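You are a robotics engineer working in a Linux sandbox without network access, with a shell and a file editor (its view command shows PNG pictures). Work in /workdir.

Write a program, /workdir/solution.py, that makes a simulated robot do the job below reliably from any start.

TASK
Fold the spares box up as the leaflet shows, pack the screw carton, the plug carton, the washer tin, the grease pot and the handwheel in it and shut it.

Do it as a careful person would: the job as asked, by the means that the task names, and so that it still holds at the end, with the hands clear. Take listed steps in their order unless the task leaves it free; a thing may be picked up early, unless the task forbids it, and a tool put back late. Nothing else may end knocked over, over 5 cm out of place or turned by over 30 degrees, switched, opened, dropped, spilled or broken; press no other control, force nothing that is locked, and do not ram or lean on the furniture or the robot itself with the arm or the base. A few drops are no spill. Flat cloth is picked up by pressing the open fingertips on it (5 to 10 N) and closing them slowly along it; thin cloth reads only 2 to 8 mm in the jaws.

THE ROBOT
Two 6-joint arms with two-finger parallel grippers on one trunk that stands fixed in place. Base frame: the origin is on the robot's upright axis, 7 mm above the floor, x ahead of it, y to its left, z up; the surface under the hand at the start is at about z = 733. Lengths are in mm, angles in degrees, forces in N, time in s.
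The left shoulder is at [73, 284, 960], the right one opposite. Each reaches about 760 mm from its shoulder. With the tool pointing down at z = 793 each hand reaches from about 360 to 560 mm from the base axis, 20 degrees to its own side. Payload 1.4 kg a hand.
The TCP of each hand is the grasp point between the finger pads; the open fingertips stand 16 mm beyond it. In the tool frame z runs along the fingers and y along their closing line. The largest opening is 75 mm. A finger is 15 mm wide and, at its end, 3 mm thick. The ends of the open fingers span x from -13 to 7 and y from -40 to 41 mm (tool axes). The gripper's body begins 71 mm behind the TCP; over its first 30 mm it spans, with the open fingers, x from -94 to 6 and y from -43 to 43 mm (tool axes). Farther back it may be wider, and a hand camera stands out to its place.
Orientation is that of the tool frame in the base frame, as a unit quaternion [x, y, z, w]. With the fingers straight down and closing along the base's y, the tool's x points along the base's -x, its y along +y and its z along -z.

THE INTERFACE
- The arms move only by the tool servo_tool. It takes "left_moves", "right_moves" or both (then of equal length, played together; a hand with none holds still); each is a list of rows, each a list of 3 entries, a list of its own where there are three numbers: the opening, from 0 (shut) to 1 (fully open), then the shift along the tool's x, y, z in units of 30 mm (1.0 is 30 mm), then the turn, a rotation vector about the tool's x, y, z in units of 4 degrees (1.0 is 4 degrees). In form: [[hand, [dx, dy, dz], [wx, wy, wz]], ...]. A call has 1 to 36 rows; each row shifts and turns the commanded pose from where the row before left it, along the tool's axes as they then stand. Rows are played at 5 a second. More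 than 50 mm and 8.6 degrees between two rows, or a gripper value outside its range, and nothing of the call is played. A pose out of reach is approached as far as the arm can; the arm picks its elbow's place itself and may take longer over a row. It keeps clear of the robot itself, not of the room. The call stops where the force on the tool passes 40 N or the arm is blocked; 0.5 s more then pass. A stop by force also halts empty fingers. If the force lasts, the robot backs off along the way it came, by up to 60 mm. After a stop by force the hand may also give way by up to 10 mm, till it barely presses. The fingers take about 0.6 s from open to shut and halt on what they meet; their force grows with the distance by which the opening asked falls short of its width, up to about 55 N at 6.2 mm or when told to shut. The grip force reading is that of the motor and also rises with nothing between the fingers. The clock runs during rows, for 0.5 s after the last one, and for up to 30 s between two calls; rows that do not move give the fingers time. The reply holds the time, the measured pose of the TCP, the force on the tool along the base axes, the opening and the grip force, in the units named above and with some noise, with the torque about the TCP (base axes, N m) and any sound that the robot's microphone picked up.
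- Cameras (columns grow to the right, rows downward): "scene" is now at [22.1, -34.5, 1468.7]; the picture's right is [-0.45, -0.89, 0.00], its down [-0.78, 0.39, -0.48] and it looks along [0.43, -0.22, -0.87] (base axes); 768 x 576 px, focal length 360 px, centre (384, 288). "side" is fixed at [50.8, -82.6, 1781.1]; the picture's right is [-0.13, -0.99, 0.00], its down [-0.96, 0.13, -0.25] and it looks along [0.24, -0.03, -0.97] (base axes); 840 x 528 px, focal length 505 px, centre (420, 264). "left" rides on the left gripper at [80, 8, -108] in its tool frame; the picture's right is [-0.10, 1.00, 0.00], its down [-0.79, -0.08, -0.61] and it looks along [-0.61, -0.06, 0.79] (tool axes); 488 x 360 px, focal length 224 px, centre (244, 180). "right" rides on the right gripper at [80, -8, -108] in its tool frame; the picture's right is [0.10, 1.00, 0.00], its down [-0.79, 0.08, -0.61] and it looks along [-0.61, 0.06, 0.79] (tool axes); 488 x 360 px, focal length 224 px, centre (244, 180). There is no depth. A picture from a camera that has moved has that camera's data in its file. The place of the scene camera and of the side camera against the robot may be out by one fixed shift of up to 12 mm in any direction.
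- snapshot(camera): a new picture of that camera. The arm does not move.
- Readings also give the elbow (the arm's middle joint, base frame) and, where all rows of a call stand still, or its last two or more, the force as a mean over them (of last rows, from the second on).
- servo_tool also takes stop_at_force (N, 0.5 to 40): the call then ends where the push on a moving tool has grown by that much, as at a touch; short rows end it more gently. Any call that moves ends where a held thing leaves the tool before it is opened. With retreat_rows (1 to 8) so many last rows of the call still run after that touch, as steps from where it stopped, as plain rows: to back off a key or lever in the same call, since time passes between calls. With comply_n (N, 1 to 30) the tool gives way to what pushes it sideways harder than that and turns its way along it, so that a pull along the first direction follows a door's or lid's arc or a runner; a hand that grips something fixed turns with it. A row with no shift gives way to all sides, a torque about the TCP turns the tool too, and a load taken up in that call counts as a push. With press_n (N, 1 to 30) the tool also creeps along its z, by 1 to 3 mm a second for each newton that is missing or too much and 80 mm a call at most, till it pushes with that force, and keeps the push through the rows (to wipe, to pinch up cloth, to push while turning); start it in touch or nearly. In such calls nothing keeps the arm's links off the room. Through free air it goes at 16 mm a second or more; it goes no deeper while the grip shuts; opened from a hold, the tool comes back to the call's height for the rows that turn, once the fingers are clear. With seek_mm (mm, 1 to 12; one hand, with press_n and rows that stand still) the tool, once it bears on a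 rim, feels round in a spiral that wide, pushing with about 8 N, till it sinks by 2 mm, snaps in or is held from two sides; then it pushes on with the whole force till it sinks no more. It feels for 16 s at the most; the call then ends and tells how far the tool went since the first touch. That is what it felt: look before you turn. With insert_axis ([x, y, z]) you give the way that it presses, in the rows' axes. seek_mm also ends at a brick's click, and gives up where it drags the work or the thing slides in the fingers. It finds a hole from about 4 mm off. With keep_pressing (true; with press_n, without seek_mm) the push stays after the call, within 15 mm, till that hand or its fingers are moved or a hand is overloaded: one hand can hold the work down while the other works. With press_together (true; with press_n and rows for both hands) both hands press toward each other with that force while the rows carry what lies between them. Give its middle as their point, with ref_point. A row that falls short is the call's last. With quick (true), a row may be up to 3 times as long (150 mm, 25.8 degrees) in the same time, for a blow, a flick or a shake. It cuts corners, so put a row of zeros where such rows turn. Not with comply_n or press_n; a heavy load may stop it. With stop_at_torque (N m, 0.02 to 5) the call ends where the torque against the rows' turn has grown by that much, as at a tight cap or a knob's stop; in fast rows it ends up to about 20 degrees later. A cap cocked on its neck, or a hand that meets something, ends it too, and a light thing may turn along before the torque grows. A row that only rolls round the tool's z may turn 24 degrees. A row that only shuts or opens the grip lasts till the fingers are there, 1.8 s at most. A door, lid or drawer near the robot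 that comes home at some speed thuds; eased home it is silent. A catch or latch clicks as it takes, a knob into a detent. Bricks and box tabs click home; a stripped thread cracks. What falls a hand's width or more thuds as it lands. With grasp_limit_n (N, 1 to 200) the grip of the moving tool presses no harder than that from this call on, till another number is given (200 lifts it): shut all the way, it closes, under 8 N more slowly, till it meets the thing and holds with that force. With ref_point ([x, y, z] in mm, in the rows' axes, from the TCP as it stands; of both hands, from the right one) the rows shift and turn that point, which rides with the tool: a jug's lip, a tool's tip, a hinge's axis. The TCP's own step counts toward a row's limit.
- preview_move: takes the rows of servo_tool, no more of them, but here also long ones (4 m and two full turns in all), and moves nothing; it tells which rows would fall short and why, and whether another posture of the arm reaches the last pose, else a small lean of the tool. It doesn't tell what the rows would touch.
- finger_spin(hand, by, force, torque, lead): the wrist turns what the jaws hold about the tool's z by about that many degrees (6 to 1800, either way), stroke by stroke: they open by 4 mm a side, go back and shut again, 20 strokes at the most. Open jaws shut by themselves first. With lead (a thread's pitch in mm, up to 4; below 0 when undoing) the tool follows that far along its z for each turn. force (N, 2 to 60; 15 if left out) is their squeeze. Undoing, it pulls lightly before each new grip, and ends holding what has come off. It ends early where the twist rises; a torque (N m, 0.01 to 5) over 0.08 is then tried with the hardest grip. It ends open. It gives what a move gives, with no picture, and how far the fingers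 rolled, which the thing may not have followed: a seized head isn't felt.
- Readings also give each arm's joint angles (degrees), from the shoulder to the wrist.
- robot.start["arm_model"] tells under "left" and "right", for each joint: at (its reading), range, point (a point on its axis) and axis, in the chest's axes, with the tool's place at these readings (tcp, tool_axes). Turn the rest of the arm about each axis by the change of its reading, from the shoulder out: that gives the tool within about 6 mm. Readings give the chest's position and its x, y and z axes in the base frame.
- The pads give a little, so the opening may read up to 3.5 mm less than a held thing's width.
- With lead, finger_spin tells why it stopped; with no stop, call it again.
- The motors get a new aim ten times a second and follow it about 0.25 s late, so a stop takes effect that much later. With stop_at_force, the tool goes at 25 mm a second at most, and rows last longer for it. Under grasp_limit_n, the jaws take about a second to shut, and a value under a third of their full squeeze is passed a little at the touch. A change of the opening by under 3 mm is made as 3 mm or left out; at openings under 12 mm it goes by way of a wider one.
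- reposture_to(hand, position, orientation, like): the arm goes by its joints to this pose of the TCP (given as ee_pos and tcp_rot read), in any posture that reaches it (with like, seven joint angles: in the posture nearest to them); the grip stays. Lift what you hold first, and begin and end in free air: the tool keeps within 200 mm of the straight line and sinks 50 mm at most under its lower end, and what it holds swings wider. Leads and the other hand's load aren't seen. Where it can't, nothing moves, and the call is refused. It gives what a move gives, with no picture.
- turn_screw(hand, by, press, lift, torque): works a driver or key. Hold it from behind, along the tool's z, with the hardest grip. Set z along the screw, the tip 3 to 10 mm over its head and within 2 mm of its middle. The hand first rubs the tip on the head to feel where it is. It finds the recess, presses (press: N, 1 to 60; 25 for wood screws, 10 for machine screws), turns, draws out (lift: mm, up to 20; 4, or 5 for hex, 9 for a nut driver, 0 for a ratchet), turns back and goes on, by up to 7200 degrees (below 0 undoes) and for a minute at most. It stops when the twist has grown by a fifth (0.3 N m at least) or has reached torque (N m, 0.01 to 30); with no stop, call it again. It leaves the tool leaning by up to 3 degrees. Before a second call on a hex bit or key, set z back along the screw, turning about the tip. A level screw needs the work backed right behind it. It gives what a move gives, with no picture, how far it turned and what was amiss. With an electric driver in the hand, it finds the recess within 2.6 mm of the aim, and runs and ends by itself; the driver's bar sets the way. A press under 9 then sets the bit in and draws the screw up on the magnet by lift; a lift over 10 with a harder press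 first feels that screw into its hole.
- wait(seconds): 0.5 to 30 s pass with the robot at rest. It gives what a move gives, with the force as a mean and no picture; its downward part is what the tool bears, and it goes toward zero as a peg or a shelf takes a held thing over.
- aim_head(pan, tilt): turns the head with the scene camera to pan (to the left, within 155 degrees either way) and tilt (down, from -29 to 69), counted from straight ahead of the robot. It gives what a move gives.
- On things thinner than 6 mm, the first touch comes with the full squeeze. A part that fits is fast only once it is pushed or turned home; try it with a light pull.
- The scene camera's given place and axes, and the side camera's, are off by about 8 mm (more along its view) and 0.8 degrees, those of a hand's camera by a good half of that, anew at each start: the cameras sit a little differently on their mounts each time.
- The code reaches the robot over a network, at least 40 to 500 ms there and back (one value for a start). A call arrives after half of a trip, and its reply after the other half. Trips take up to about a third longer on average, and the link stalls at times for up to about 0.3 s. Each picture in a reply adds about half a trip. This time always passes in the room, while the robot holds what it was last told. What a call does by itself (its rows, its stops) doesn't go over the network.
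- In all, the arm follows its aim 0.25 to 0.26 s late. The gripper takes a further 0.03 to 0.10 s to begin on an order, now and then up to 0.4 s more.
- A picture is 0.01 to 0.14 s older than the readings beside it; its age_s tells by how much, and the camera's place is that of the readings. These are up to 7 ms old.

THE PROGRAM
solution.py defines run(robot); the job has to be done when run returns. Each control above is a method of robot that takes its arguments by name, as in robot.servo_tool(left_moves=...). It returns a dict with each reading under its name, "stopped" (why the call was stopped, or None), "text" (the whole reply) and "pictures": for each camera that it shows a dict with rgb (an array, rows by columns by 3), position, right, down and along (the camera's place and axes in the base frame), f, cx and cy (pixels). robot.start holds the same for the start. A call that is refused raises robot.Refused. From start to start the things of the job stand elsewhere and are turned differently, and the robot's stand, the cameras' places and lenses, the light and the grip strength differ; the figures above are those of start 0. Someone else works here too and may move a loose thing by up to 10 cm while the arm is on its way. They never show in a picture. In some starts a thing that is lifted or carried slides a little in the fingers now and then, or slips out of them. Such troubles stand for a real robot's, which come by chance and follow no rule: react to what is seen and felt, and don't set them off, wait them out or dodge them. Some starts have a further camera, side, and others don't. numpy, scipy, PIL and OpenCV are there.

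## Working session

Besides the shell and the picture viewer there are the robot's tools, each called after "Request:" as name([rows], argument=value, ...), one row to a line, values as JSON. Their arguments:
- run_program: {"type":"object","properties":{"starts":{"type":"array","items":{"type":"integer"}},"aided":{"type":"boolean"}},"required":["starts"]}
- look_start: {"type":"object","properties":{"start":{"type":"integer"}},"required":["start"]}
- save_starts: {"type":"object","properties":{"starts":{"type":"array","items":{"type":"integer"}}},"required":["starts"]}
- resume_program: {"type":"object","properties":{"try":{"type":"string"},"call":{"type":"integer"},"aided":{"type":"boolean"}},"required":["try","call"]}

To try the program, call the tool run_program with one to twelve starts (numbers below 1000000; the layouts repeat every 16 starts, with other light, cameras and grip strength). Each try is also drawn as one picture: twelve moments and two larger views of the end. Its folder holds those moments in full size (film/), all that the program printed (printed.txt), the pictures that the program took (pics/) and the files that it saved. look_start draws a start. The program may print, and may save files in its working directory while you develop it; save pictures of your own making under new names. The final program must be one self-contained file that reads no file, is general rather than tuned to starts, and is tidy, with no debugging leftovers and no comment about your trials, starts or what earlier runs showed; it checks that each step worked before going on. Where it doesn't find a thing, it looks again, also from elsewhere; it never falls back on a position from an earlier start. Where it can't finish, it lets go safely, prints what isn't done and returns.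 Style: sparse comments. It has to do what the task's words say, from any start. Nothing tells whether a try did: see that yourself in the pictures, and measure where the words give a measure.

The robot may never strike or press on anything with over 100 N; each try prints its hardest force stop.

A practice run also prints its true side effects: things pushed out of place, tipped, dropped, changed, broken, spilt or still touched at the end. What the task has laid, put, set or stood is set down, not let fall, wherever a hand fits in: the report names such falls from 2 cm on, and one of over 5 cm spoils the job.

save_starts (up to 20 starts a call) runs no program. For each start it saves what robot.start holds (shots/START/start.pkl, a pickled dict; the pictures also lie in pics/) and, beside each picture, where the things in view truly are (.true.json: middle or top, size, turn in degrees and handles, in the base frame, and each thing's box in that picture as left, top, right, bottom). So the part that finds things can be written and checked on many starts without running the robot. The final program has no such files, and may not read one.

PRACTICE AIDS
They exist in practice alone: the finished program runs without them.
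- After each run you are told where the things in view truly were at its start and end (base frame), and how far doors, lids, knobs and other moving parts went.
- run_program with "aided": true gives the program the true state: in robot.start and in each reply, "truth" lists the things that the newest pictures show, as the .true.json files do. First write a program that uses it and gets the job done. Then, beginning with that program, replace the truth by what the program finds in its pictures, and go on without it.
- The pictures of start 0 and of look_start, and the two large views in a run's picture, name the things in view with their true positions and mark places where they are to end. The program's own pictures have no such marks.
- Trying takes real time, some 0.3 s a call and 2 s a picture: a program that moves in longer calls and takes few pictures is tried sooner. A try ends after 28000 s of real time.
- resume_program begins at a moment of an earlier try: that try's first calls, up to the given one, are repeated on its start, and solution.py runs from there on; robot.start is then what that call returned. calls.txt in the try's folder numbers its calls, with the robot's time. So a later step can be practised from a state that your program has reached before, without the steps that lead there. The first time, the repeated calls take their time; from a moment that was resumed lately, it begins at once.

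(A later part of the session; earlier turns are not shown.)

```bash
cd /workdir/src; wc -l *.py; cat f_fold.py
```

```text
   163 a_kin.py
   101 b_box.py
   385 c_rig.py
   578 d_see.py
   229 e_plan.py
   283 f_fold.py
   153 g_pack.py
   118 h_lid.py
    29 i_run.py
   133 x_practice.py
  2172 total


# ---------------------------------------------------------------- folding

FINGER_END = np.array([(x, y, 0) for x in (6, -7) for y in (2.7, 0)])
FINGER_TAPER = np.array([(x, y, -1) for x in (0.01, -0.66) for y in (0.19, 0)])
FRONT_SPOTS = list(product((-55, -25, 0, 25, 55), (0, 50)))
ON_CORNER = (-30, -20, -9, 9, 20, 30)
LOCKED = {"front wall": 90, "wall top": 80, "inner wall": 100}

# The panels that are turned up from the bench: their span, the force that this takes, the angle to rest at,
# and where to work on them and to hold the card down.
UPTURNS = {
    "right side": (49, 6.5, 90, (-50, 0, 50), list(product((-60, 0), (-50, 0, 50)))),
    "left side": (49, 6.5, 90, (-50, 0, 50), list(product((60, 0), (-50, 0, 50)))),
    "right lid wing": (41.5, 7.1, 94, (47, 15, -20), list(product((-50, 0), (208, 243, 275)))),
    "left lid wing": (41.5, 7.1, 94, (-47, -15, 20), list(product((50, 0), (208, 243, 275)))),
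    "lid flap": (42, 7.9, 68, (-55, -25, 0, 25, 55), list(product((-55, -25, 0, 25, 55), (245, 280)))),
}


def sprung(angle):
    """Where a crease comes to rest that has been bent this far."""
    return max(0.63 * (angle - 14), 0)


def bend(rig, hand, hinge, steps, most, inward=0.0, back=False):
    """Takes a finger round a crease, pushing harder while it lags, and perhaps back. Returns how far the card was bent."""
    arm, more, peak, done = rig.arms[hand], np.zeros(3), 0.0, []
    for step in steps:
        axes = hinge.axes @ rot(Y, -hinge.polar(step.p)[0])
        for _ in range(5):
            done.append(step.but(push=step.push + axes @ (more - X * inward * max(more[2], 0))))
            rig.move(hand, done[-1:])
            off = (step.p - arm.reached(done[-1])) @ axes
            if abs(off[0]) > 19 or off[2] < -20:
                log('slip', round(peak), off)
                raise Failed("the finger slipped off the card")
            peak = max(peak, hinge.polar(arm.reached(done[-1]))[0])
            log_step(rig, hand, done[-1], off @ rig.box.axes.T)
            off[0] -= np.clip(off[0], 0, 10 * inward)
            more = np.clip(more + (0.07, 0.1 * bool(inward), 0.25) * off, (-1.5, -3, -most), (2.5, 3, most))
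            if off[2] < (2 if step is steps[-1] else 5):
                break
    log(f'peak{peak:.0f},{more[2]:.0f}N')
    steps = [step for step in done[::-1] if back and hinge.polar(step.p)[0] > sprung(peak)]
    rig.move(hand, [step.but(push=share * step.push, speed=60, hold=0) for step, share in zip(steps, np.linspace(0.6, 0, len(steps)))])
    return peak


def lift_steps(hinge, span, force, end, roll=-8):
    """The outer finger gets under a panel's edge and lifts it.

    Leaning on the edge with one corner, it rocks over onto the other, which takes the edge up by friction
    just far enough for that other corner to be turned in under it."""
    def edge(angle, lean=0.0, lift=0.0, pitch=14, yaw=9, speed=5 + span / 5, **more):
        rocked = copy(hinge)
        rocked.pitch = sign * pitch
        step = rocked.step(hinge.point(angle, span), roll, 55, push=lift * Z - lean * hinge.out(0), speed=speed, **more)
        return step.but(R=rot(Z, -sign * yaw) @ step.R, at=step.at * (np.sign(pitch), 1, 1))

    sign, full = np.sign(hinge.pitch), force + 5.5
    beside = edge(0, 0, 0, -8, -9, 30).shifted(9 * hinge.out(0))
    steps = [beside.shifted(60 * Z), beside, beside.but(push=-5 * Z, hold=1), edge(0, full, -3, -8, -9, 30, hold=2),
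             edge(0, full, -1.5, yaw=-9, hold=1), edge(0, full, -1, hold=1)]
    for angle in np.arange(6, end + 1, 6):
        steps.append(edge(angle, full * np.interp(angle, (18, 36), (1, 0.45)), force * np.interp(angle, (0, 14, 24, 38), (0, 0.55, 0.35, 0.1))))
    return steps


def sweep_steps(hinge, span, force, start, end):
    """The outer finger comes down beside a raised panel and takes it on round its crease."""
    depth = min(span * np.sin(np.radians(start)), 15.0)
    edge = hinge.step(hinge.point(start, span), -8, 55, depth=depth, speed=30)
    beside = edge.shifted(9 * hinge.out(0))
    steps = [beside.shifted((depth + 25) * Z), beside, edge, edge.but(push=-force / 2 * np.cos(np.radians(start)) * hinge.out(0))]
    for angle in np.linspace(start, end, 2 + int((end - start) / 13))[1:]:
        roll, width = np.interp(angle, (start, start + 60), (-8, 4)), np.interp(angle, (40, 90), (55, 32))
        push = hinge.out(angle + 90) - max(np.cos(np.radians(angle)), 0.2) * hinge.out(angle)
        push *= force * (angle + 16 - max(start, sprung(angle))) / 95
        if angle < 90 + roll:
            steps.append(hinge.step(hinge.point(angle, span), roll, width, depth=depth, push=push, speed=35))
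        else:
            steps.append(hinge.step(hinge.point(angle, span - depth), roll, width, push=push * span / (span - depth), speed=35))
    return steps


def upturn_ways(name, box):
    span, force, goal, alongs, spots = UPTURNS[name]

    def key_steps(way):
        hinge = Hinge(box, name, way)
        *sweep, last = sweep_steps(hinge, span, force, 25, 14 + goal / 0.63)[:2:-3][::-1]
        lift = lift_steps(hinge, span, force, 24)
        return [*lift[:2], *lift[3:6], lift[-1], *sweep, last.but(push=2 * last.push)]

    return [each_way(key_steps, alongs, ON_CORNER)], presses(box, spots, 19, 1.2 * force * Hinge(box, name).out(0))


def turn_up(rig, name):
    """Lifts a panel off the bench, and bends it so far over that it springs back to its angle."""
    span, force, goal = UPTURNS[name][:3]
    beyond = 14 + goal / 0.63
    with working(rig, partial(upturn_ways, name), [{name: 60}, {name: 90}]) as (hand, way):
        for _ in range(5):
            hinge, start = Hinge(rig.box, name, way), rig.box.angles[name]
            steps, first = (sweep_steps(hinge, span, force, start, beyond), 4) if start >= 12 else (lift_steps(hinge, span, force, 48), 6)
            rig.move(hand, steps[:first])
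            rest = max(start, sprung(bend(rig, hand, hinge, steps[first:], force * (2.2 if start >= 12 else 0.6), back=True)))
            beside = hinge.step(hinge.point(rest, span) + 12 * hinge.out(0), -8, 55)
            rig.move(hand, [beside, beside.shifted(40 * Z)])
            rig.box = rig.box.folded({name: rest})
            if start >= 12:
                rig.eyes.gauge(shapes(name))
            short = goal - rig.box.angles[name]
            if short < 2.5 or start >= 12 and beyond > 174:
                break
            beyond = min(beyond + short * (start >= 12), 176)


def ear_steps(box, name, way, count=15, end=160):
    """The inner finger takes an ear round while the outer one stays behind the side, which it sets upright in the end."""
    side, (roll, flip, pitch) = PANELS[name][0], way
    hinge, wall, start = Hinge(box.folded({side: 88}), name), Hinge(box, side, (0, flip, pitch)), box.angles[name]
    inward, steps = -wall.out(0), []
    for angle in np.linspace(start, end, count):
        R, onward = wall.step(hinge.origin, np.interp(angle, (40, 120), (roll, 0)), 0).R, hinge.out(angle + 90)
        mirror, depth = np.array([1, np.sign(R[:, 1] @ inward), 1]), np.interp(angle, (-30, 0, 40, 110), (24, 36, 35, 20))
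        corners = (FINGER_END + np.multiply.outer((0, depth / -R[2, 2]), FINGER_TAPER)).reshape(-1, 3) * mirror @ R.T * (1, 1, 0)
        ahead = corners @ onward
        jut = np.average(corners, 0, np.exp(ahead / 3))
        jut += onward * (ahead.max() - jut @ onward)
        p = hinge.point(angle, np.interp(angle, (20, 160), (49, 36))) + (22 - depth) * Z
        width = max((p - jut - hinge.origin) @ inward + np.interp(angle, (100, end), (12, 2)), 13)
        steps.append(Step(p, R, width, TIP + mirror * Y * width / 2 + jut @ R, onward * np.interp(angle, (start, 100, end), (0, 1, 0)), 40))
    beside = steps[0].shifted(-hinge.out(start + 90) * (10 + 0.8 * max(87 - box.angles[side], 0)))
    upright = wall.step(hinge.origin - 20 * hinge.out(0) + 5 * Z, 0, 72, push=3 * inward, speed=30, hold=2)
    clear = upright.shifted(-8 * inward, push=0 * Z, hold=0)
    return [beside.shifted(55 * Z), beside, *steps, upright, clear, clear.shifted(45 * Z)]


def turn_in(rig, name):
    def ways(box):
        options = each_way(lambda way: ear_steps(box, name, way, 4), (-15, -5))
        for option in options:
            overhang = (FINGER_TAPER @ option.steps[2].R.T @ Hinge(box, name).out(180)).max()
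            option.cost += 5 + option.way[0] / 3 + 20 * max(overhang, 0)
        return (options, (name, PANELS[name][0])), presses(box, list(product((-55, 55), (-165, -55, 55, 116))), 16)

    with working(rig, ways) as (hand, way):
        steps = ear_steps(rig.box, name, way)
        rig.move(hand, steps[:3], 20)
        peak = bend(rig, hand, Hinge(rig.box.folded({PANELS[name][0]: 88}), name), steps[3:-3], 4, 0.7)
        rig.move(hand, steps[-3:])
        rig.box = rig.box.folded({name: sprung(peak), PANELS[name][0]: 90})


def set_upright(rig, name, angle=90):
    """Friction in a well bent crease keeps a panel at the angle to which the fingers turn it."""
    def steps(way):
        a, b = pinch(rig.box, name, way), pinch(rig.box, name, way, angle)
        return [a.shifted(60 * Z, width=32), a.but(width=32), a.but(hold=5), b.but(push=-2 * Z, hold=2), b.but(width=32, hold=3),
                b.shifted(-60 * b.R[:, 2], width=32)]

    work, _ = arrange(rig, lambda box: [(each_way(steps, (-50, 0, 50)), [name])])
    approach(rig, work.hand, work.steps)
    rig.move(work.hand, steps(work.way), 15)
    rig.box = rig.box.folded({name: 90})


def raise_front(rig, name):
    """Bends the front wall up by its far edge, and its upper half over the ears."""
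    def strokes(way):
        hinge, top = Hinge(rig.box, "front wall", way), Hinge(rig.box.folded({"front wall": 93}), name, way)
        start = rig.box.angles["front wall"]
        steps = lift_steps(hinge, 100.5, 2.6, 60, -20) if start < 7 else sweep_steps(hinge, 100.5, 2.8, start, max(start, 60))
        steps += [hinge.step(hinge.point(angle, radius), -20, 55, push=4 * hinge.out(angle + 90), speed=35)
                  for angle, radius in ((68, 92), (76, 84), (84, 82), (92, 82), (99, 82))]
        return hinge, steps, top, [hinge.step(top.point(angle, 32), -15, 55, push=7 * top.out(angle + 90), speed=35) for angle in (20, 35, 50, 65)]

    def key_steps(way):
        _, steps, _, over = strokes(way)
        return steps[:4] + steps[-6::5] + over[-1:]

    with working(rig, lambda box: ([each_way(key_steps, (-20, 0, 20), ON_CORNER)], presses(box, FRONT_SPOTS, 19))) as (hand, way):
        hinge, steps, top, over = strokes(way)
        first = 9 if rig.box.angles["front wall"] < 7 else 4
        rig.move(hand, steps[:first])
        bend(rig, hand, hinge, steps[first:], 4)
        bend(rig, hand, top, over, 6)
        rig.move(hand, [steps[k].but(push=0 * Z) for k in (-1, -5)] + [steps[-6].shifted(25 * hinge.out(0), push=0 * Z)])
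        rig.box = rig.box.folded({"front wall": 52, name: 29})


def roll_step(box, way, wall, top):
    """The inner finger on the inner wall; towards the end the outer one backs the front wall."""
    first = min(top * 0.9, 96)
    hinge, inner = Hinge(box, "front wall", way), Hinge(box.folded({"front wall": wall, "wall top": first}), "inner wall", way)
    if wall + top < 100:
        p = inner.point(top - first, 44.6) - 19 * Z + 6.3 * hinge.out(0)
    else:
        p = inner.point(top - first, np.interp(top, (90, 120, 160), (27, 31, 37))) + np.interp(wall + top, (170, 190), (2.7, 0)) * hinge.out(0)
    width = min(55, (hinge.origin - p) @ hinge.out(0) + np.interp(top, (115, 135, 160), (16, 5, 8))) if top > 95 else 55
    push = np.interp(wall + top, (120, 180, 230, 250), (0, 5, 5, 3)) * -Z - 2 * hinge.out(0)
    return hinge.step(p, np.interp(top, (40, 90, 120, 160), (0, -8, -8, 14)), width, -1, push=push, speed=35)


def lock_front(rig, name):
    """Rolls the inner wall down over the ears and pinches it till its tabs click home."""
    def steps(way):
        wall, top = rig.box.angles["front wall"], rig.box.angles["wall top"] + rig.box.angles[name]
        path = [*np.linspace((wall, top), (90, top + 15), 4), *((90, angle) for angle in np.arange(160, top + 20, -13)[::-1])]
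        rolling = [roll_step(rig.box, way, *angles) for angles in path]
        beside = rolling[0].shifted(-12 * rig.box.axes[:, 1], push=0 * Z)
        return [beside.shifted(40 * Z), beside, *rolling]

    def ways(box):
        options = each_way(lambda way: steps(way)[:2] + [roll_step(box, way, 90, top) for top in (90, 160)], (-20, 0, 20), range(-20, 21, 10))
        return (options, ALL_CARD, LOCKED), presses(box, FRONT_SPOTS, 19, -5 * box.axes[:, 1])

    arrange(rig, ways)
    for side in SIDES:
        set_upright(rig, side)
    with working(rig, ways) as (hand, way):
        hinge, rolling, rig.heard = Hinge(rig.box, "front wall", way), steps(way), ""
        rig.move(hand, rolling[:2], 15)
        if abs(rig.guide(hand, rolling[2:], 6)[2]) > 14:
            raise Failed("the inner wall does not go down")
        for roll, height in ((18, 12), (24, 9), (14, 9), (20, 14)):
            shut = hinge.step(hinge.point(90, height) - 7 * hinge.out(0), roll, 0, push=-5 * Z, hold=6)
            free = shut.shifted(10 * Z, width=40, push=0 * Z, hold=4)
            for grip in (55, 25, 10, 4):
                rig.move(hand, [shut], grip)
                log(rig.arms[hand].opening)
            rig.move(hand, [free])
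            if "click" in rig.heard:
                break
        rig.move(hand, [free.shifted(70 * Z, width=50, hold=0)])
        rig.box = rig.box.folded({**LOCKED, **dict.fromkeys(EARS[:2], 90)})


def shapes(name):
    """The sets of angles that a panel, and those that fold with it, may have."""
    if name in LOCKED:
        return [LOCKED] + [dict(zip(LOCKED, (wall, 0.9 * top, 0.1 * top))) for wall, top in product(range(0, 71, 5), range(0, 130, 9))]
    if name in SIDES:
        ears = borne_by([name]) - {name}
        return [{**dict.fromkeys(ears, ear), name: angle} for angle in range(0, 104, 3) for ear in range(0, -50 if angle > 78 else -1, -8)]
    if name == "back wall":
        pairs = sorted(product(range(88, 0, -5), range(94, -2, -5)), key=sum, reverse=True)
        return [{"back wall": wall, "lid": lid, "lid flap": flap} for wall, lid in pairs if abs(lid - wall) < 35
                for flap in ((85,) if wall + lid > 165 else (70, 58, 45, 30))]
    return [{name: angle} for angle in range(-56 * ("ear" in name), 112, 2)]


def fold(rig, action, least, *names):
    """Works on creases until they are seen to rest at this angle or more, taken together."""
    def angle():
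        return sum(map(rig.box.angles.get, names))

    trouble = "it springs back"
    for _ in range(7):
        before = angle()
        log_start(rig, names[0])
        try:
            action(rig, names[0])
        except Failed as failure:
            log('FAILED', failure)
            trouble = failure
            rig.mishaps.append({hand: arm.aim for hand, arm in rig.arms.items()})
            rig.let_go()
        rig.eyes.inspect(shapes(names[0]))
        log_end(rig, *names)
        if angle() >= min(least, before + 10):
            rig.mishaps.clear()
        if angle() >= least:
            return
    raise Failed(f"the {names[-1]} could not be folded: {trouble}")


def fold_sides(rig):
    for name in sorted(SIDES, key=lambda name: -best_ways(rig, rig.box, *upturn_ways(name, rig.box))[2]):
        fold(rig, turn_up, 84, name)
```

```bash
cd /workdir/src; cat c_rig.py
```

```text
# ---------------------------------------------------------------- moving the arms

LAG = np.array([0.28, 0.68, 0.5, 0.45, 0.45, 0.43])
BACKLASH = np.array([0.15, 0.03, 0.02, 0.02, 0.06, 0.05])
STIFFNESS = np.array([80, 80, 80, 10, 10, 10]) * 1e3
FLEX = np.array([0.4, 0.45, 0.05])
HOME = np.array([0.0, -8.0, 118.0, 70.0, 90.0, 0.0])
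PARKS = np.array([(pan, *bent, 90.0, 0.0) for bent in (HOME[1:4], (-30, 115, 80)) for pan in (-45, -25, -65, -85, -5)])
# The robot keeps the other arm farther from an elbow than its true shape calls for.
RADII = arm_balls("left", HOME[None], 0)[1] + np.r_[np.zeros(44), 14, 14, 42, np.zeros(4)]
BULK = [22, 24, 28, 30, 31, 32, 35, 36, 37, 38]


class Step:
    """A waypoint: the tool's point `at` comes to p, turned as R, and pushes there with the force `push`."""

    def __init__(self, p, R, width, at=TIP, push=0 * Z, speed=60.0, hold=0):
        self.p, self.R, self.width, self.at, self.push, self.speed, self.hold = p, R, width, at, push, speed, hold

    def but(self, **changes):
        return Step(**{**vars(self), **changes})

    def shifted(self, shift, **changes):
        return self.but(p=self.p + shift, **changes)


class Option:
    """One way for a hand to do something, given by its key steps.

    It makes the first `alone` of them before the other hand comes, and presses no nearer than `inland` to the bench's edge."""

    def __init__(self, hand, steps, cost=0.0, way=None, alone=0, inland=15):
        self.hand, self.steps, self.cost, self.way, self.alone, self.inland = hand, steps, cost, way, alone, inland
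        self.columns = [np.array([getattr(step, key) for step in steps]) for key in ("p", "R", "width", "at", "push")]
        self.merit, self.balls = -np.inf, None


class Build:
    """How an arm differs from its drawing: in its joints' zeros and play, at its shoulder and at its tool."""

    def __init__(self, hand, errors):
        zeros, play, shift, tilt, self.tool = np.split(errors, (6, 12, 15, 17))
        shoulder = np.array([60.0, 300.0 * SIDE[hand], 960.0])
        self.hand, self.offsets, self.tilt = hand, zeros + play, turned([*tilt, 0])
        self.shift = shift + shoulder - self.tilt @ shoulder

    def angles(self, q):
        return q + self.offsets + sag(self.hand, q + self.offsets)

    def pose(self, q):
        p, R = frames(self.hand, self.angles(q))[2:]
        return (p + R @ self.tool) @ self.tilt.T + self.shift, self.tilt @ R

    def joints(self, p, R):
        R = self.tilt.T @ R
        q = ik(self.hand, (p - self.shift) @ self.tilt - R @ self.tool, R)
        return q - self.offsets - sag(self.hand, q)

    def balls(self, q, width):
        centres, radii = arm_balls(self.hand, self.angles(q), width, self.tool)
        return centres @ self.tilt.T + self.shift, radii


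class Arm:
    """One arm: its readings and what it has been told."""

    def __init__(self, name, reply):
        self.name = name
        self.build, self.doubt = Build(name, np.zeros(20)), 30.0
        self.read(reply)
        self.width, self.astray = self.opening, False
        self.rebase(self.q)

    def read(self, reply):
        self.q = ik(self.name, np.array(reply[self.name + "_ee_pos"]), Rot.from_quat(reply[self.name + "_tcp_rot"]).as_matrix())
        self.opening = reply[self.name + "_opening"]
        self.force = np.array(reply.get(self.name + "_mean force", reply[self.name + "_ft_force"]))

    def rebase(self, told):
        self.aim, self.told = self.q, told
        self.push, self.lead = np.zeros(3), np.zeros(6)

    def posture(self):
        return self.q - BACKLASH * self.lead / LAG

    def pose(self, q=None, at=0 * Z):
        p, R = self.build.pose(self.posture() if q is None else q)
        return p + R @ at, R

    def reached(self, step):
        """Where a step's point truly is: under a push the hand also bends in a way that isn't read."""
        p, R = self.pose(at=step.at)
        return p - R @ (FLEX * (step.push @ R))

    def joints(self, p, R):
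        return self.build.joints(p, R)

    def postures(self, steps):
        return np.reshape([self.joints(step.p - step.R @ step.at, step.R) for step in steps], (-1, 6))

    def strain(self, q, at, push):
        """How far the soft joints must be told beyond q to push with this force."""
        points, axes, p, R = frames(self.name, q + self.build.offsets)
        levers = np.cross(axes, (p + np.einsum("...ij,...j", R, at))[..., None, :] - points)
        return np.degrees(np.einsum("...ij,...j", levers, push) / STIFFNESS)

    def rows(self, steps):
        """The joint angles to be told, the opening and the push, for each fifth of a second."""
        rows = []
        for step in steps:
            p0, R0 = self.pose(self.aim, step.at)
            turn = Rot.from_matrix(R0.T @ step.R).as_rotvec(degrees=True)
            n = 1 + int(max(np.linalg.norm(step.p - p0) * 5 / step.speed, np.linalg.norm(turn) / 5,
                            np.abs(self.postures([step]) - self.aim).max() / 5, np.linalg.norm(step.push - self.push) / 4))
            t = np.arange(1, n + 1) / n
            R = R0 @ turned(np.outer(t, turn))
            aims = self.joints(p0 + np.outer(t, step.p - p0) - R @ step.at, R)
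            rows += self.follow(aims, step.width, step.at, self.push + np.outer(t, step.push - self.push))
            rows += rows[-1:] * step.hold
        return rows

    def follow(self, aims, width, at=TIP, pushes=0 * Z):
        rows, pushes = [], np.broadcast_to(pushes, (len(aims), 3))
        for aim, push, strain in zip(aims, pushes, self.strain(aims, at, pushes)):
            self.lead = np.clip(self.lead + 2.0 * (aim - self.aim), -LAG, LAG)
            self.aim, self.push, self.width = aim, push, width
            rows.append((np.clip(aim + self.lead + strain, Q_LOW, Q_HIGH), width, push))
        return rows


class Rig:
    """Both arms and what stands round them."""

    def __init__(self, robot):
        self.robot = robot
        self.arms = {hand: Arm(hand, robot.start) for hand in HANDS}
        self.box, self.bench, self.walls, self.spares, self.packed = None, [], [], {}, []
        self.hold, self.heard, self.mishaps, self.eyes = None, "", [], Eyes(self)

    def play(self, rows, **options):
        moves, tolds = {hand: [] for hand in rows}, []
        for k in range(max(map(len, rows.values()))):
            row = [own[min(k, len(own) - 1)] for own in rows.values()]
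            for parts in range(1, 40):
                line = np.linspace([self.arms[hand].told for hand in rows], [told for told, _, _ in row], parts + 1)
                _, _, p, R = map(np.array, zip(*map(frames, rows, line.swapaxes(0, 1))))
                shifts = np.einsum("hnji,hnj->hni", R[:, :-1], np.diff(p, axis=1)) / 30
                turns = np.array([Rot.from_matrix(each[:-1].transpose(0, 2, 1) @ each[1:]).as_rotvec(degrees=True) for each in R]) / 4
                if np.linalg.norm(shifts, axis=2).max() < 1.5 and np.linalg.norm(turns, axis=2).max() < 2.1:
                    break
            tolds += list(line[1:])
            for hand, (told, width, _), *own in zip(rows, row, shifts.tolist(), turns.tolist()):
                moves[hand] += [[min(width / OPEN, 1.0), shift, turn] for shift, turn in zip(*own)]
                self.arms[hand].told = told
        for k in range(0, len(tolds), 36):
            reply = self.robot.servo_tool(**{hand + "_moves": own[k:k + 36] for hand, own in moves.items()}, **options)
            self.heard += reply["text"]
            for arm in self.arms.values():
                arm.read(reply)
            stopped, short = reply["stopped"], re.findall(r"out of reach.*?row (\d+)", reply["text"])
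            if stopped or short:
                # The next rows count from where a stop has left the hand, or from the row that fell short.
                for arm, told in zip(map(self.arms.get, rows), tolds[k + min(map(int, short), default=0) - 1]):
                    arm.rebase(arm.q if stopped else told)
                    arm.astray = True
                if stopped and "left the tool" in stopped:
                    return self.play({hand: own[-1:] * 3 for hand, own in rows.items()}, **options)
                log([reply[key] for key in reply if "out of reach" in key])
                raise Failed(f"the arms were stopped: {stopped or 'out of reach'}")

    def move(self, hand, steps, grip=None):
        """A hand that holds the box down meanwhile leans against this one's push."""
        rows = {hand: self.arms[hand].rows(steps)}
        if self.hold and steps:
            holder, step, pushes = self.arms[self.hold.hand], self.hold.steps[-1], np.array([push for _, _, push in rows[hand]])
            pushes = step.push - pushes * (1, 1, 0) * np.interp(pushes[:, 2:], (-14, -5), (0, 0.6))
            rows[holder.name] = holder.follow(np.tile(holder.aim, (len(pushes), 1)), step.width, step.at, pushes)
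        self.play(rows, **({"grasp_limit_n": grip} if grip else {}))

    def guide(self, hand, steps, near, most=(4, 4, 14)):
        """Makes the steps one by one, pushing harder while the hand lags. Returns how far it falls short in the end."""
        more = np.zeros(3)
        for step in steps:
            for _ in range(4):
                told = step.but(push=step.push + more)
                self.move(hand, [told])
                off = step.p - self.arms[hand].reached(told)
                more = np.clip(more + off * (0.1, 0.1, 0.35), np.negative(most), most)
                if np.linalg.norm(off * np.sign(most)) < near:
                    break
            log_step(self, hand, told, off)
        return off

    def things(self, box, without=()):
        """The bench and what is on it, as blocks."""
        return (self.bench * ("bench" not in without) + (box.blocks(without) if box else [])
                + [(box.at(*middle), box.axes @ axes, half) for middle, axes, half in self.packed]
                + [spare.block() for name, spare in self.spares.items() if name not in without])

    def berth(self, balls):
        return block_gaps(balls[:, 1], RADII, self.things(self.box) + self.walls[2:]).min(1)

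    def room(self, hand, aims, told, widths, touching=(), box=None):
        """The room that is left in each posture beyond what is needed, and its balls, as told and as they truly lie.

        The fingers' ends may touch the things that are named."""
        arm, box = self.arms[hand], box or self.box
        true, radii = arm.build.balls(aims, widths)
        balls = arm_balls(hand, told, np.max(widths))[0]
        room = 4 * (np.minimum(np.minimum(aims, told) - Q_LOW, Q_HIGH - np.maximum(aims, told)).min(1) - 2)
        every, others = self.things(box), self.walls + self.things(box, touching)
        for centres, part, blocks, needed, weight in (
                (balls, slice(-11), TRUNK, 6, 1), (true, slice(PADS * ("walls" in touching), None), self.walls, 12 + arm.doubt, 1),
                (true, slice(PADS, -4), every, 5 + arm.doubt, 1.5), (true, slice(PADS), others, 1 + arm.doubt, 3)):
            live = room > -25
            gaps = block_gaps(centres[live, part], radii[part], blocks)
            room[live] = np.minimum(room[live], weight * (gaps.min(1) - needed))
        return room, np.stack([balls, true], 1)

    def inland(self, points):
        """How far points lie from the bench's near edge."""
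        middle, axes, half = self.bench[0]
        return (points - middle) @ axes[:, 0] + half[0]

    def apart(self, hand, balls):
        """The room to spare between postures of one arm and the other arm as it stands."""
        other = self.arms[OTHER[hand]]
        told, true = arm_balls(other.name, other.told[None], other.width)[0], other.build.balls(other.q[None], other.width)[0]
        return arm_gaps(balls, np.stack([told, true], 1)[None])[:, 0]

    def rate(self, options, touching=(), box=None):
        """Those of the options, each of as many steps, that can be carried out: the best first.

        If the box that is given lies elsewhere than the true one, they are moved along with it."""
        rated, box = [], box or self.box
        turn = box.axes @ self.box.axes.T
        for hand, arm in self.arms.items():
            own = [option for option in options if option.hand == hand]
            if not own:
                continue
            p, R, width, at, push = map(np.array, zip(*(option.columns for option in own)))
            p, R, push = (p - self.box.centre) @ turn.T + box.centre, turn @ R, push @ turn.T
            aims = arm.joints(p - np.einsum("...ij,...j", R, at), R)
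            reached = ((aims > Q_LOW) & (aims < Q_HIGH)).all((1, 2)) & (np.ptp(aims, axis=1).max(1) < 130)
            kept = np.flatnonzero(reached & ((self.inland(p) > own[0].inland) | (push[..., 2] > -4)).all(1))
            if not len(kept):
                continue
            aims, width, at, push = aims[kept], width[kept], at[kept], push[kept]
            told = aims + arm.strain(aims, at, push)
            room, balls = self.room(hand, aims.reshape(-1, 6), told.reshape(-1, 6), width.ravel(), touching, box)
            merits = merit(room.reshape(width.shape).min(1))
            for mishap in self.mishaps:
                merits -= 8 * np.exp(-np.linalg.norm(aims - mishap[hand], axis=2).min(1) / 20)
            for k, value, own_balls in zip(kept, merits, balls.reshape(width.shape + balls.shape[1:])):
                if value > -np.inf:
                    own[k].merit, own[k].balls = value - own[k].cost, own_balls[own[k].alone:]
                    rated.append(own[k])
        return sorted(rated, key=lambda option: -option.merit)

    def pair(self, works, holds):
        """The best of the rated options for a hand that works and one that holds against it, and their merit."""
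        best, top = (None, None), -np.inf
        for hand in HANDS:
            own = [option for option in holds if option.hand != hand][:600]
            if not own:
                continue
            merits, spots, balls = map(np.array, zip(*((hold.merit, hold.steps[1].p, hold.balls[1:3]) for hold in own)))
            for work in [option for option in works if option.hand == hand][:30]:
                hardest = max(work.steps, key=lambda step: np.hypot(*step.push[:2]))
                totals = work.merit + merits - (np.cross(spots - hardest.p, hardest.push)[:, 2] / 150) ** 2
                left = np.flatnonzero(totals > top)
                bounds = totals[left] + merit(arm_gaps(work.balls, balls[left], BULK).min(0))
                for bound, k in sorted(zip(bounds, left), reverse=True):
                    if bound <= top:
                        break
                    total = totals[k] + merit(arm_gaps(work.balls, balls[k:k + 1]).min())
                    if total > top:
                        best, top = (work, own[k]), total
        return *best, top

    def route(self, hand, goal, width, berth):
        """Joint angles along a free way to the goal that gives the things such a berth, or None."""
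        arm = self.arms[hand]

        def room(aims):
            left, balls = self.room(hand, aims, aims, max(width, arm.opening))
            return np.c_[np.minimum(left - 8, self.apart(hand, balls)), (self.berth(balls) - berth) / 3]

        def line(a, b):
            far = np.linalg.norm(arm.pose(a)[0] - arm.pose(b)[0])
            return np.linspace(a, b, 2 + int(max(np.abs(b - a).max() / 3.5, far / 14)))[1:]

        ends = np.array([arm.aim, goal])
        p, R = arm.pose(ends)
        rng = np.random.default_rng(0)
        nodes = [ends, HOME[None]] + [arm.joints(p + Z * up, R) for up in (30, 70, 130)]
        nodes += [arm.joints(p + rng.normal((0, 0, 60), 50), R) for _ in range(15)]
        nodes += [rng.dirichlet((1, 1, 0.5), 60) @ np.vstack([ends, HOME]) + rng.normal(0, 14, (60, 6))]
        nodes = np.vstack(nodes)
        free = room(nodes)
        keep = np.r_[True, True, free[2:].min(1) > 0]
        nodes, slack = nodes[keep], np.minimum(free[keep] - 2, 0)
        cost = np.linalg.norm((nodes[:, None] - nodes) * (1, 1, 1, 0.6, 0.6, 0.3), axis=2) + 8
        checked = set()
        for _ in range(250):
            before = dijkstra(cost, indices=1, return_predecessors=True)[1]
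            if before[0] < 0:
                break
            way = [0]
            while way[-1] != 1:
                way.append(before[way[-1]])
            for a, b in zip(way, way[1:]):
                aims = line(nodes[a], nodes[b])
                k = np.arange(1, len(aims) + 1)[:, None]
                if (a, b) not in checked and (room(aims) < np.minimum(np.minimum(slack[a] + k, slack[b] + len(k) - k), 0)).any():
                    cost[a, b] = cost[b, a] = 0
                    break
                checked.add((a, b))
            else:
                return np.vstack([line(nodes[a], nodes[b])[::-2][::-1] for a, b in zip(way, way[1:])])
        return None

    def go(self, hand, goal, width):
        for berth in (35, 18, -50):
            aims = self.route(hand, goal, width, berth)
            if aims is not None:
                break
            log('berth', berth)
        else:
            raise Failed(f"there is no free way for the {hand} arm")
        arm = self.arms[hand]
        self.play({hand: arm.follow(aims, width)})
        if arm.astray or (np.abs(arm.q - arm.told) > 3).any():
            log('DRIFT', hand, (arm.q - arm.told).round(1))
            p, R = frames(hand, arm.told)[2:]
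            with suppress(self.robot.Refused):
                arm.read(self.robot.reposture_to(hand=hand, position=list(p), orientation=list(Rot.from_matrix(R).as_quat())))
                arm.astray = False

    def travel(self, hand, step):
        self.go(hand, self.arms[hand].postures([step])[0], step.width)

    def park(self, *hands, clear_of=None):
        for hand in hands:
            room, balls = self.room(hand, PARKS, PARKS, OPEN)
            if clear_of is not None:
                room = np.minimum(room, arm_gaps(balls, clear_of[None])[:, 0] / 3)
            for aim in PARKS[np.argsort(-np.minimum(room, 20), kind="stable")[:3]]:
                with suppress(Failed):
                    if np.abs(self.arms[hand].aim - aim).max() > 2:
                        self.go(hand, aim, self.arms[hand].width)
                    break

    def make_way(self, hand, steps):
        """Parks the other arm clear of these steps."""
        aims = self.arms[hand].postures(steps)
        self.park(OTHER[hand], clear_of=self.room(hand, aims, aims, OPEN)[1])

    def let_go(self):
        """Eases the hands off whatever they touch, the one that holds last, and takes them away."""
        hands = sorted(HANDS, key=lambda hand: bool(self.hold) and hand == self.hold.hand)
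        self.hold = None
        for arm in map(self.arms.get, hands):
            with suppress(Failed):
                if self.room(arm.name, arm.q[None], arm.q[None], arm.opening)[0][0] < 10:
                    here = Step(*arm.pose(at=TIP), min(arm.opening + 20 * (arm.opening > arm.width + 0.5), OPEN), speed=40)
                    self.move(arm.name, [here.but(width=arm.width), here.but(hold=4)])
                    ways = [here.shifted(50 * unit(Z * up - here.R[:, 2])) for up in (0, 1, 4)]
                    aims = arm.postures(ways)
                    self.move(arm.name, [ways[self.room(arm.name, aims, aims, here.width)[0].argmax()]])
                self.park(arm.name)


def arm_gaps(a, b, part=slice(None)):
    """The room between each posture a of one arm and each series of postures b of the other.

    It is the least of that as they are told, as they lie, and if the first slips to where it is told."""
    flat = b.reshape(-1, *b.shape[2:])
    gaps = [ball_gaps(a[:, i, part], flat[:, k, part], RADII[part]) - needed for i, k, needed in ((0, 0, 14), (1, 1, 12), (0, 1, 8))]
    return np.reshape(gaps, (3, len(a), *b.shape[:2])).min((0, 3))


def merit(room):
    return np.where(room > -2, -25 * np.exp(-room / 14), -np.inf)
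```

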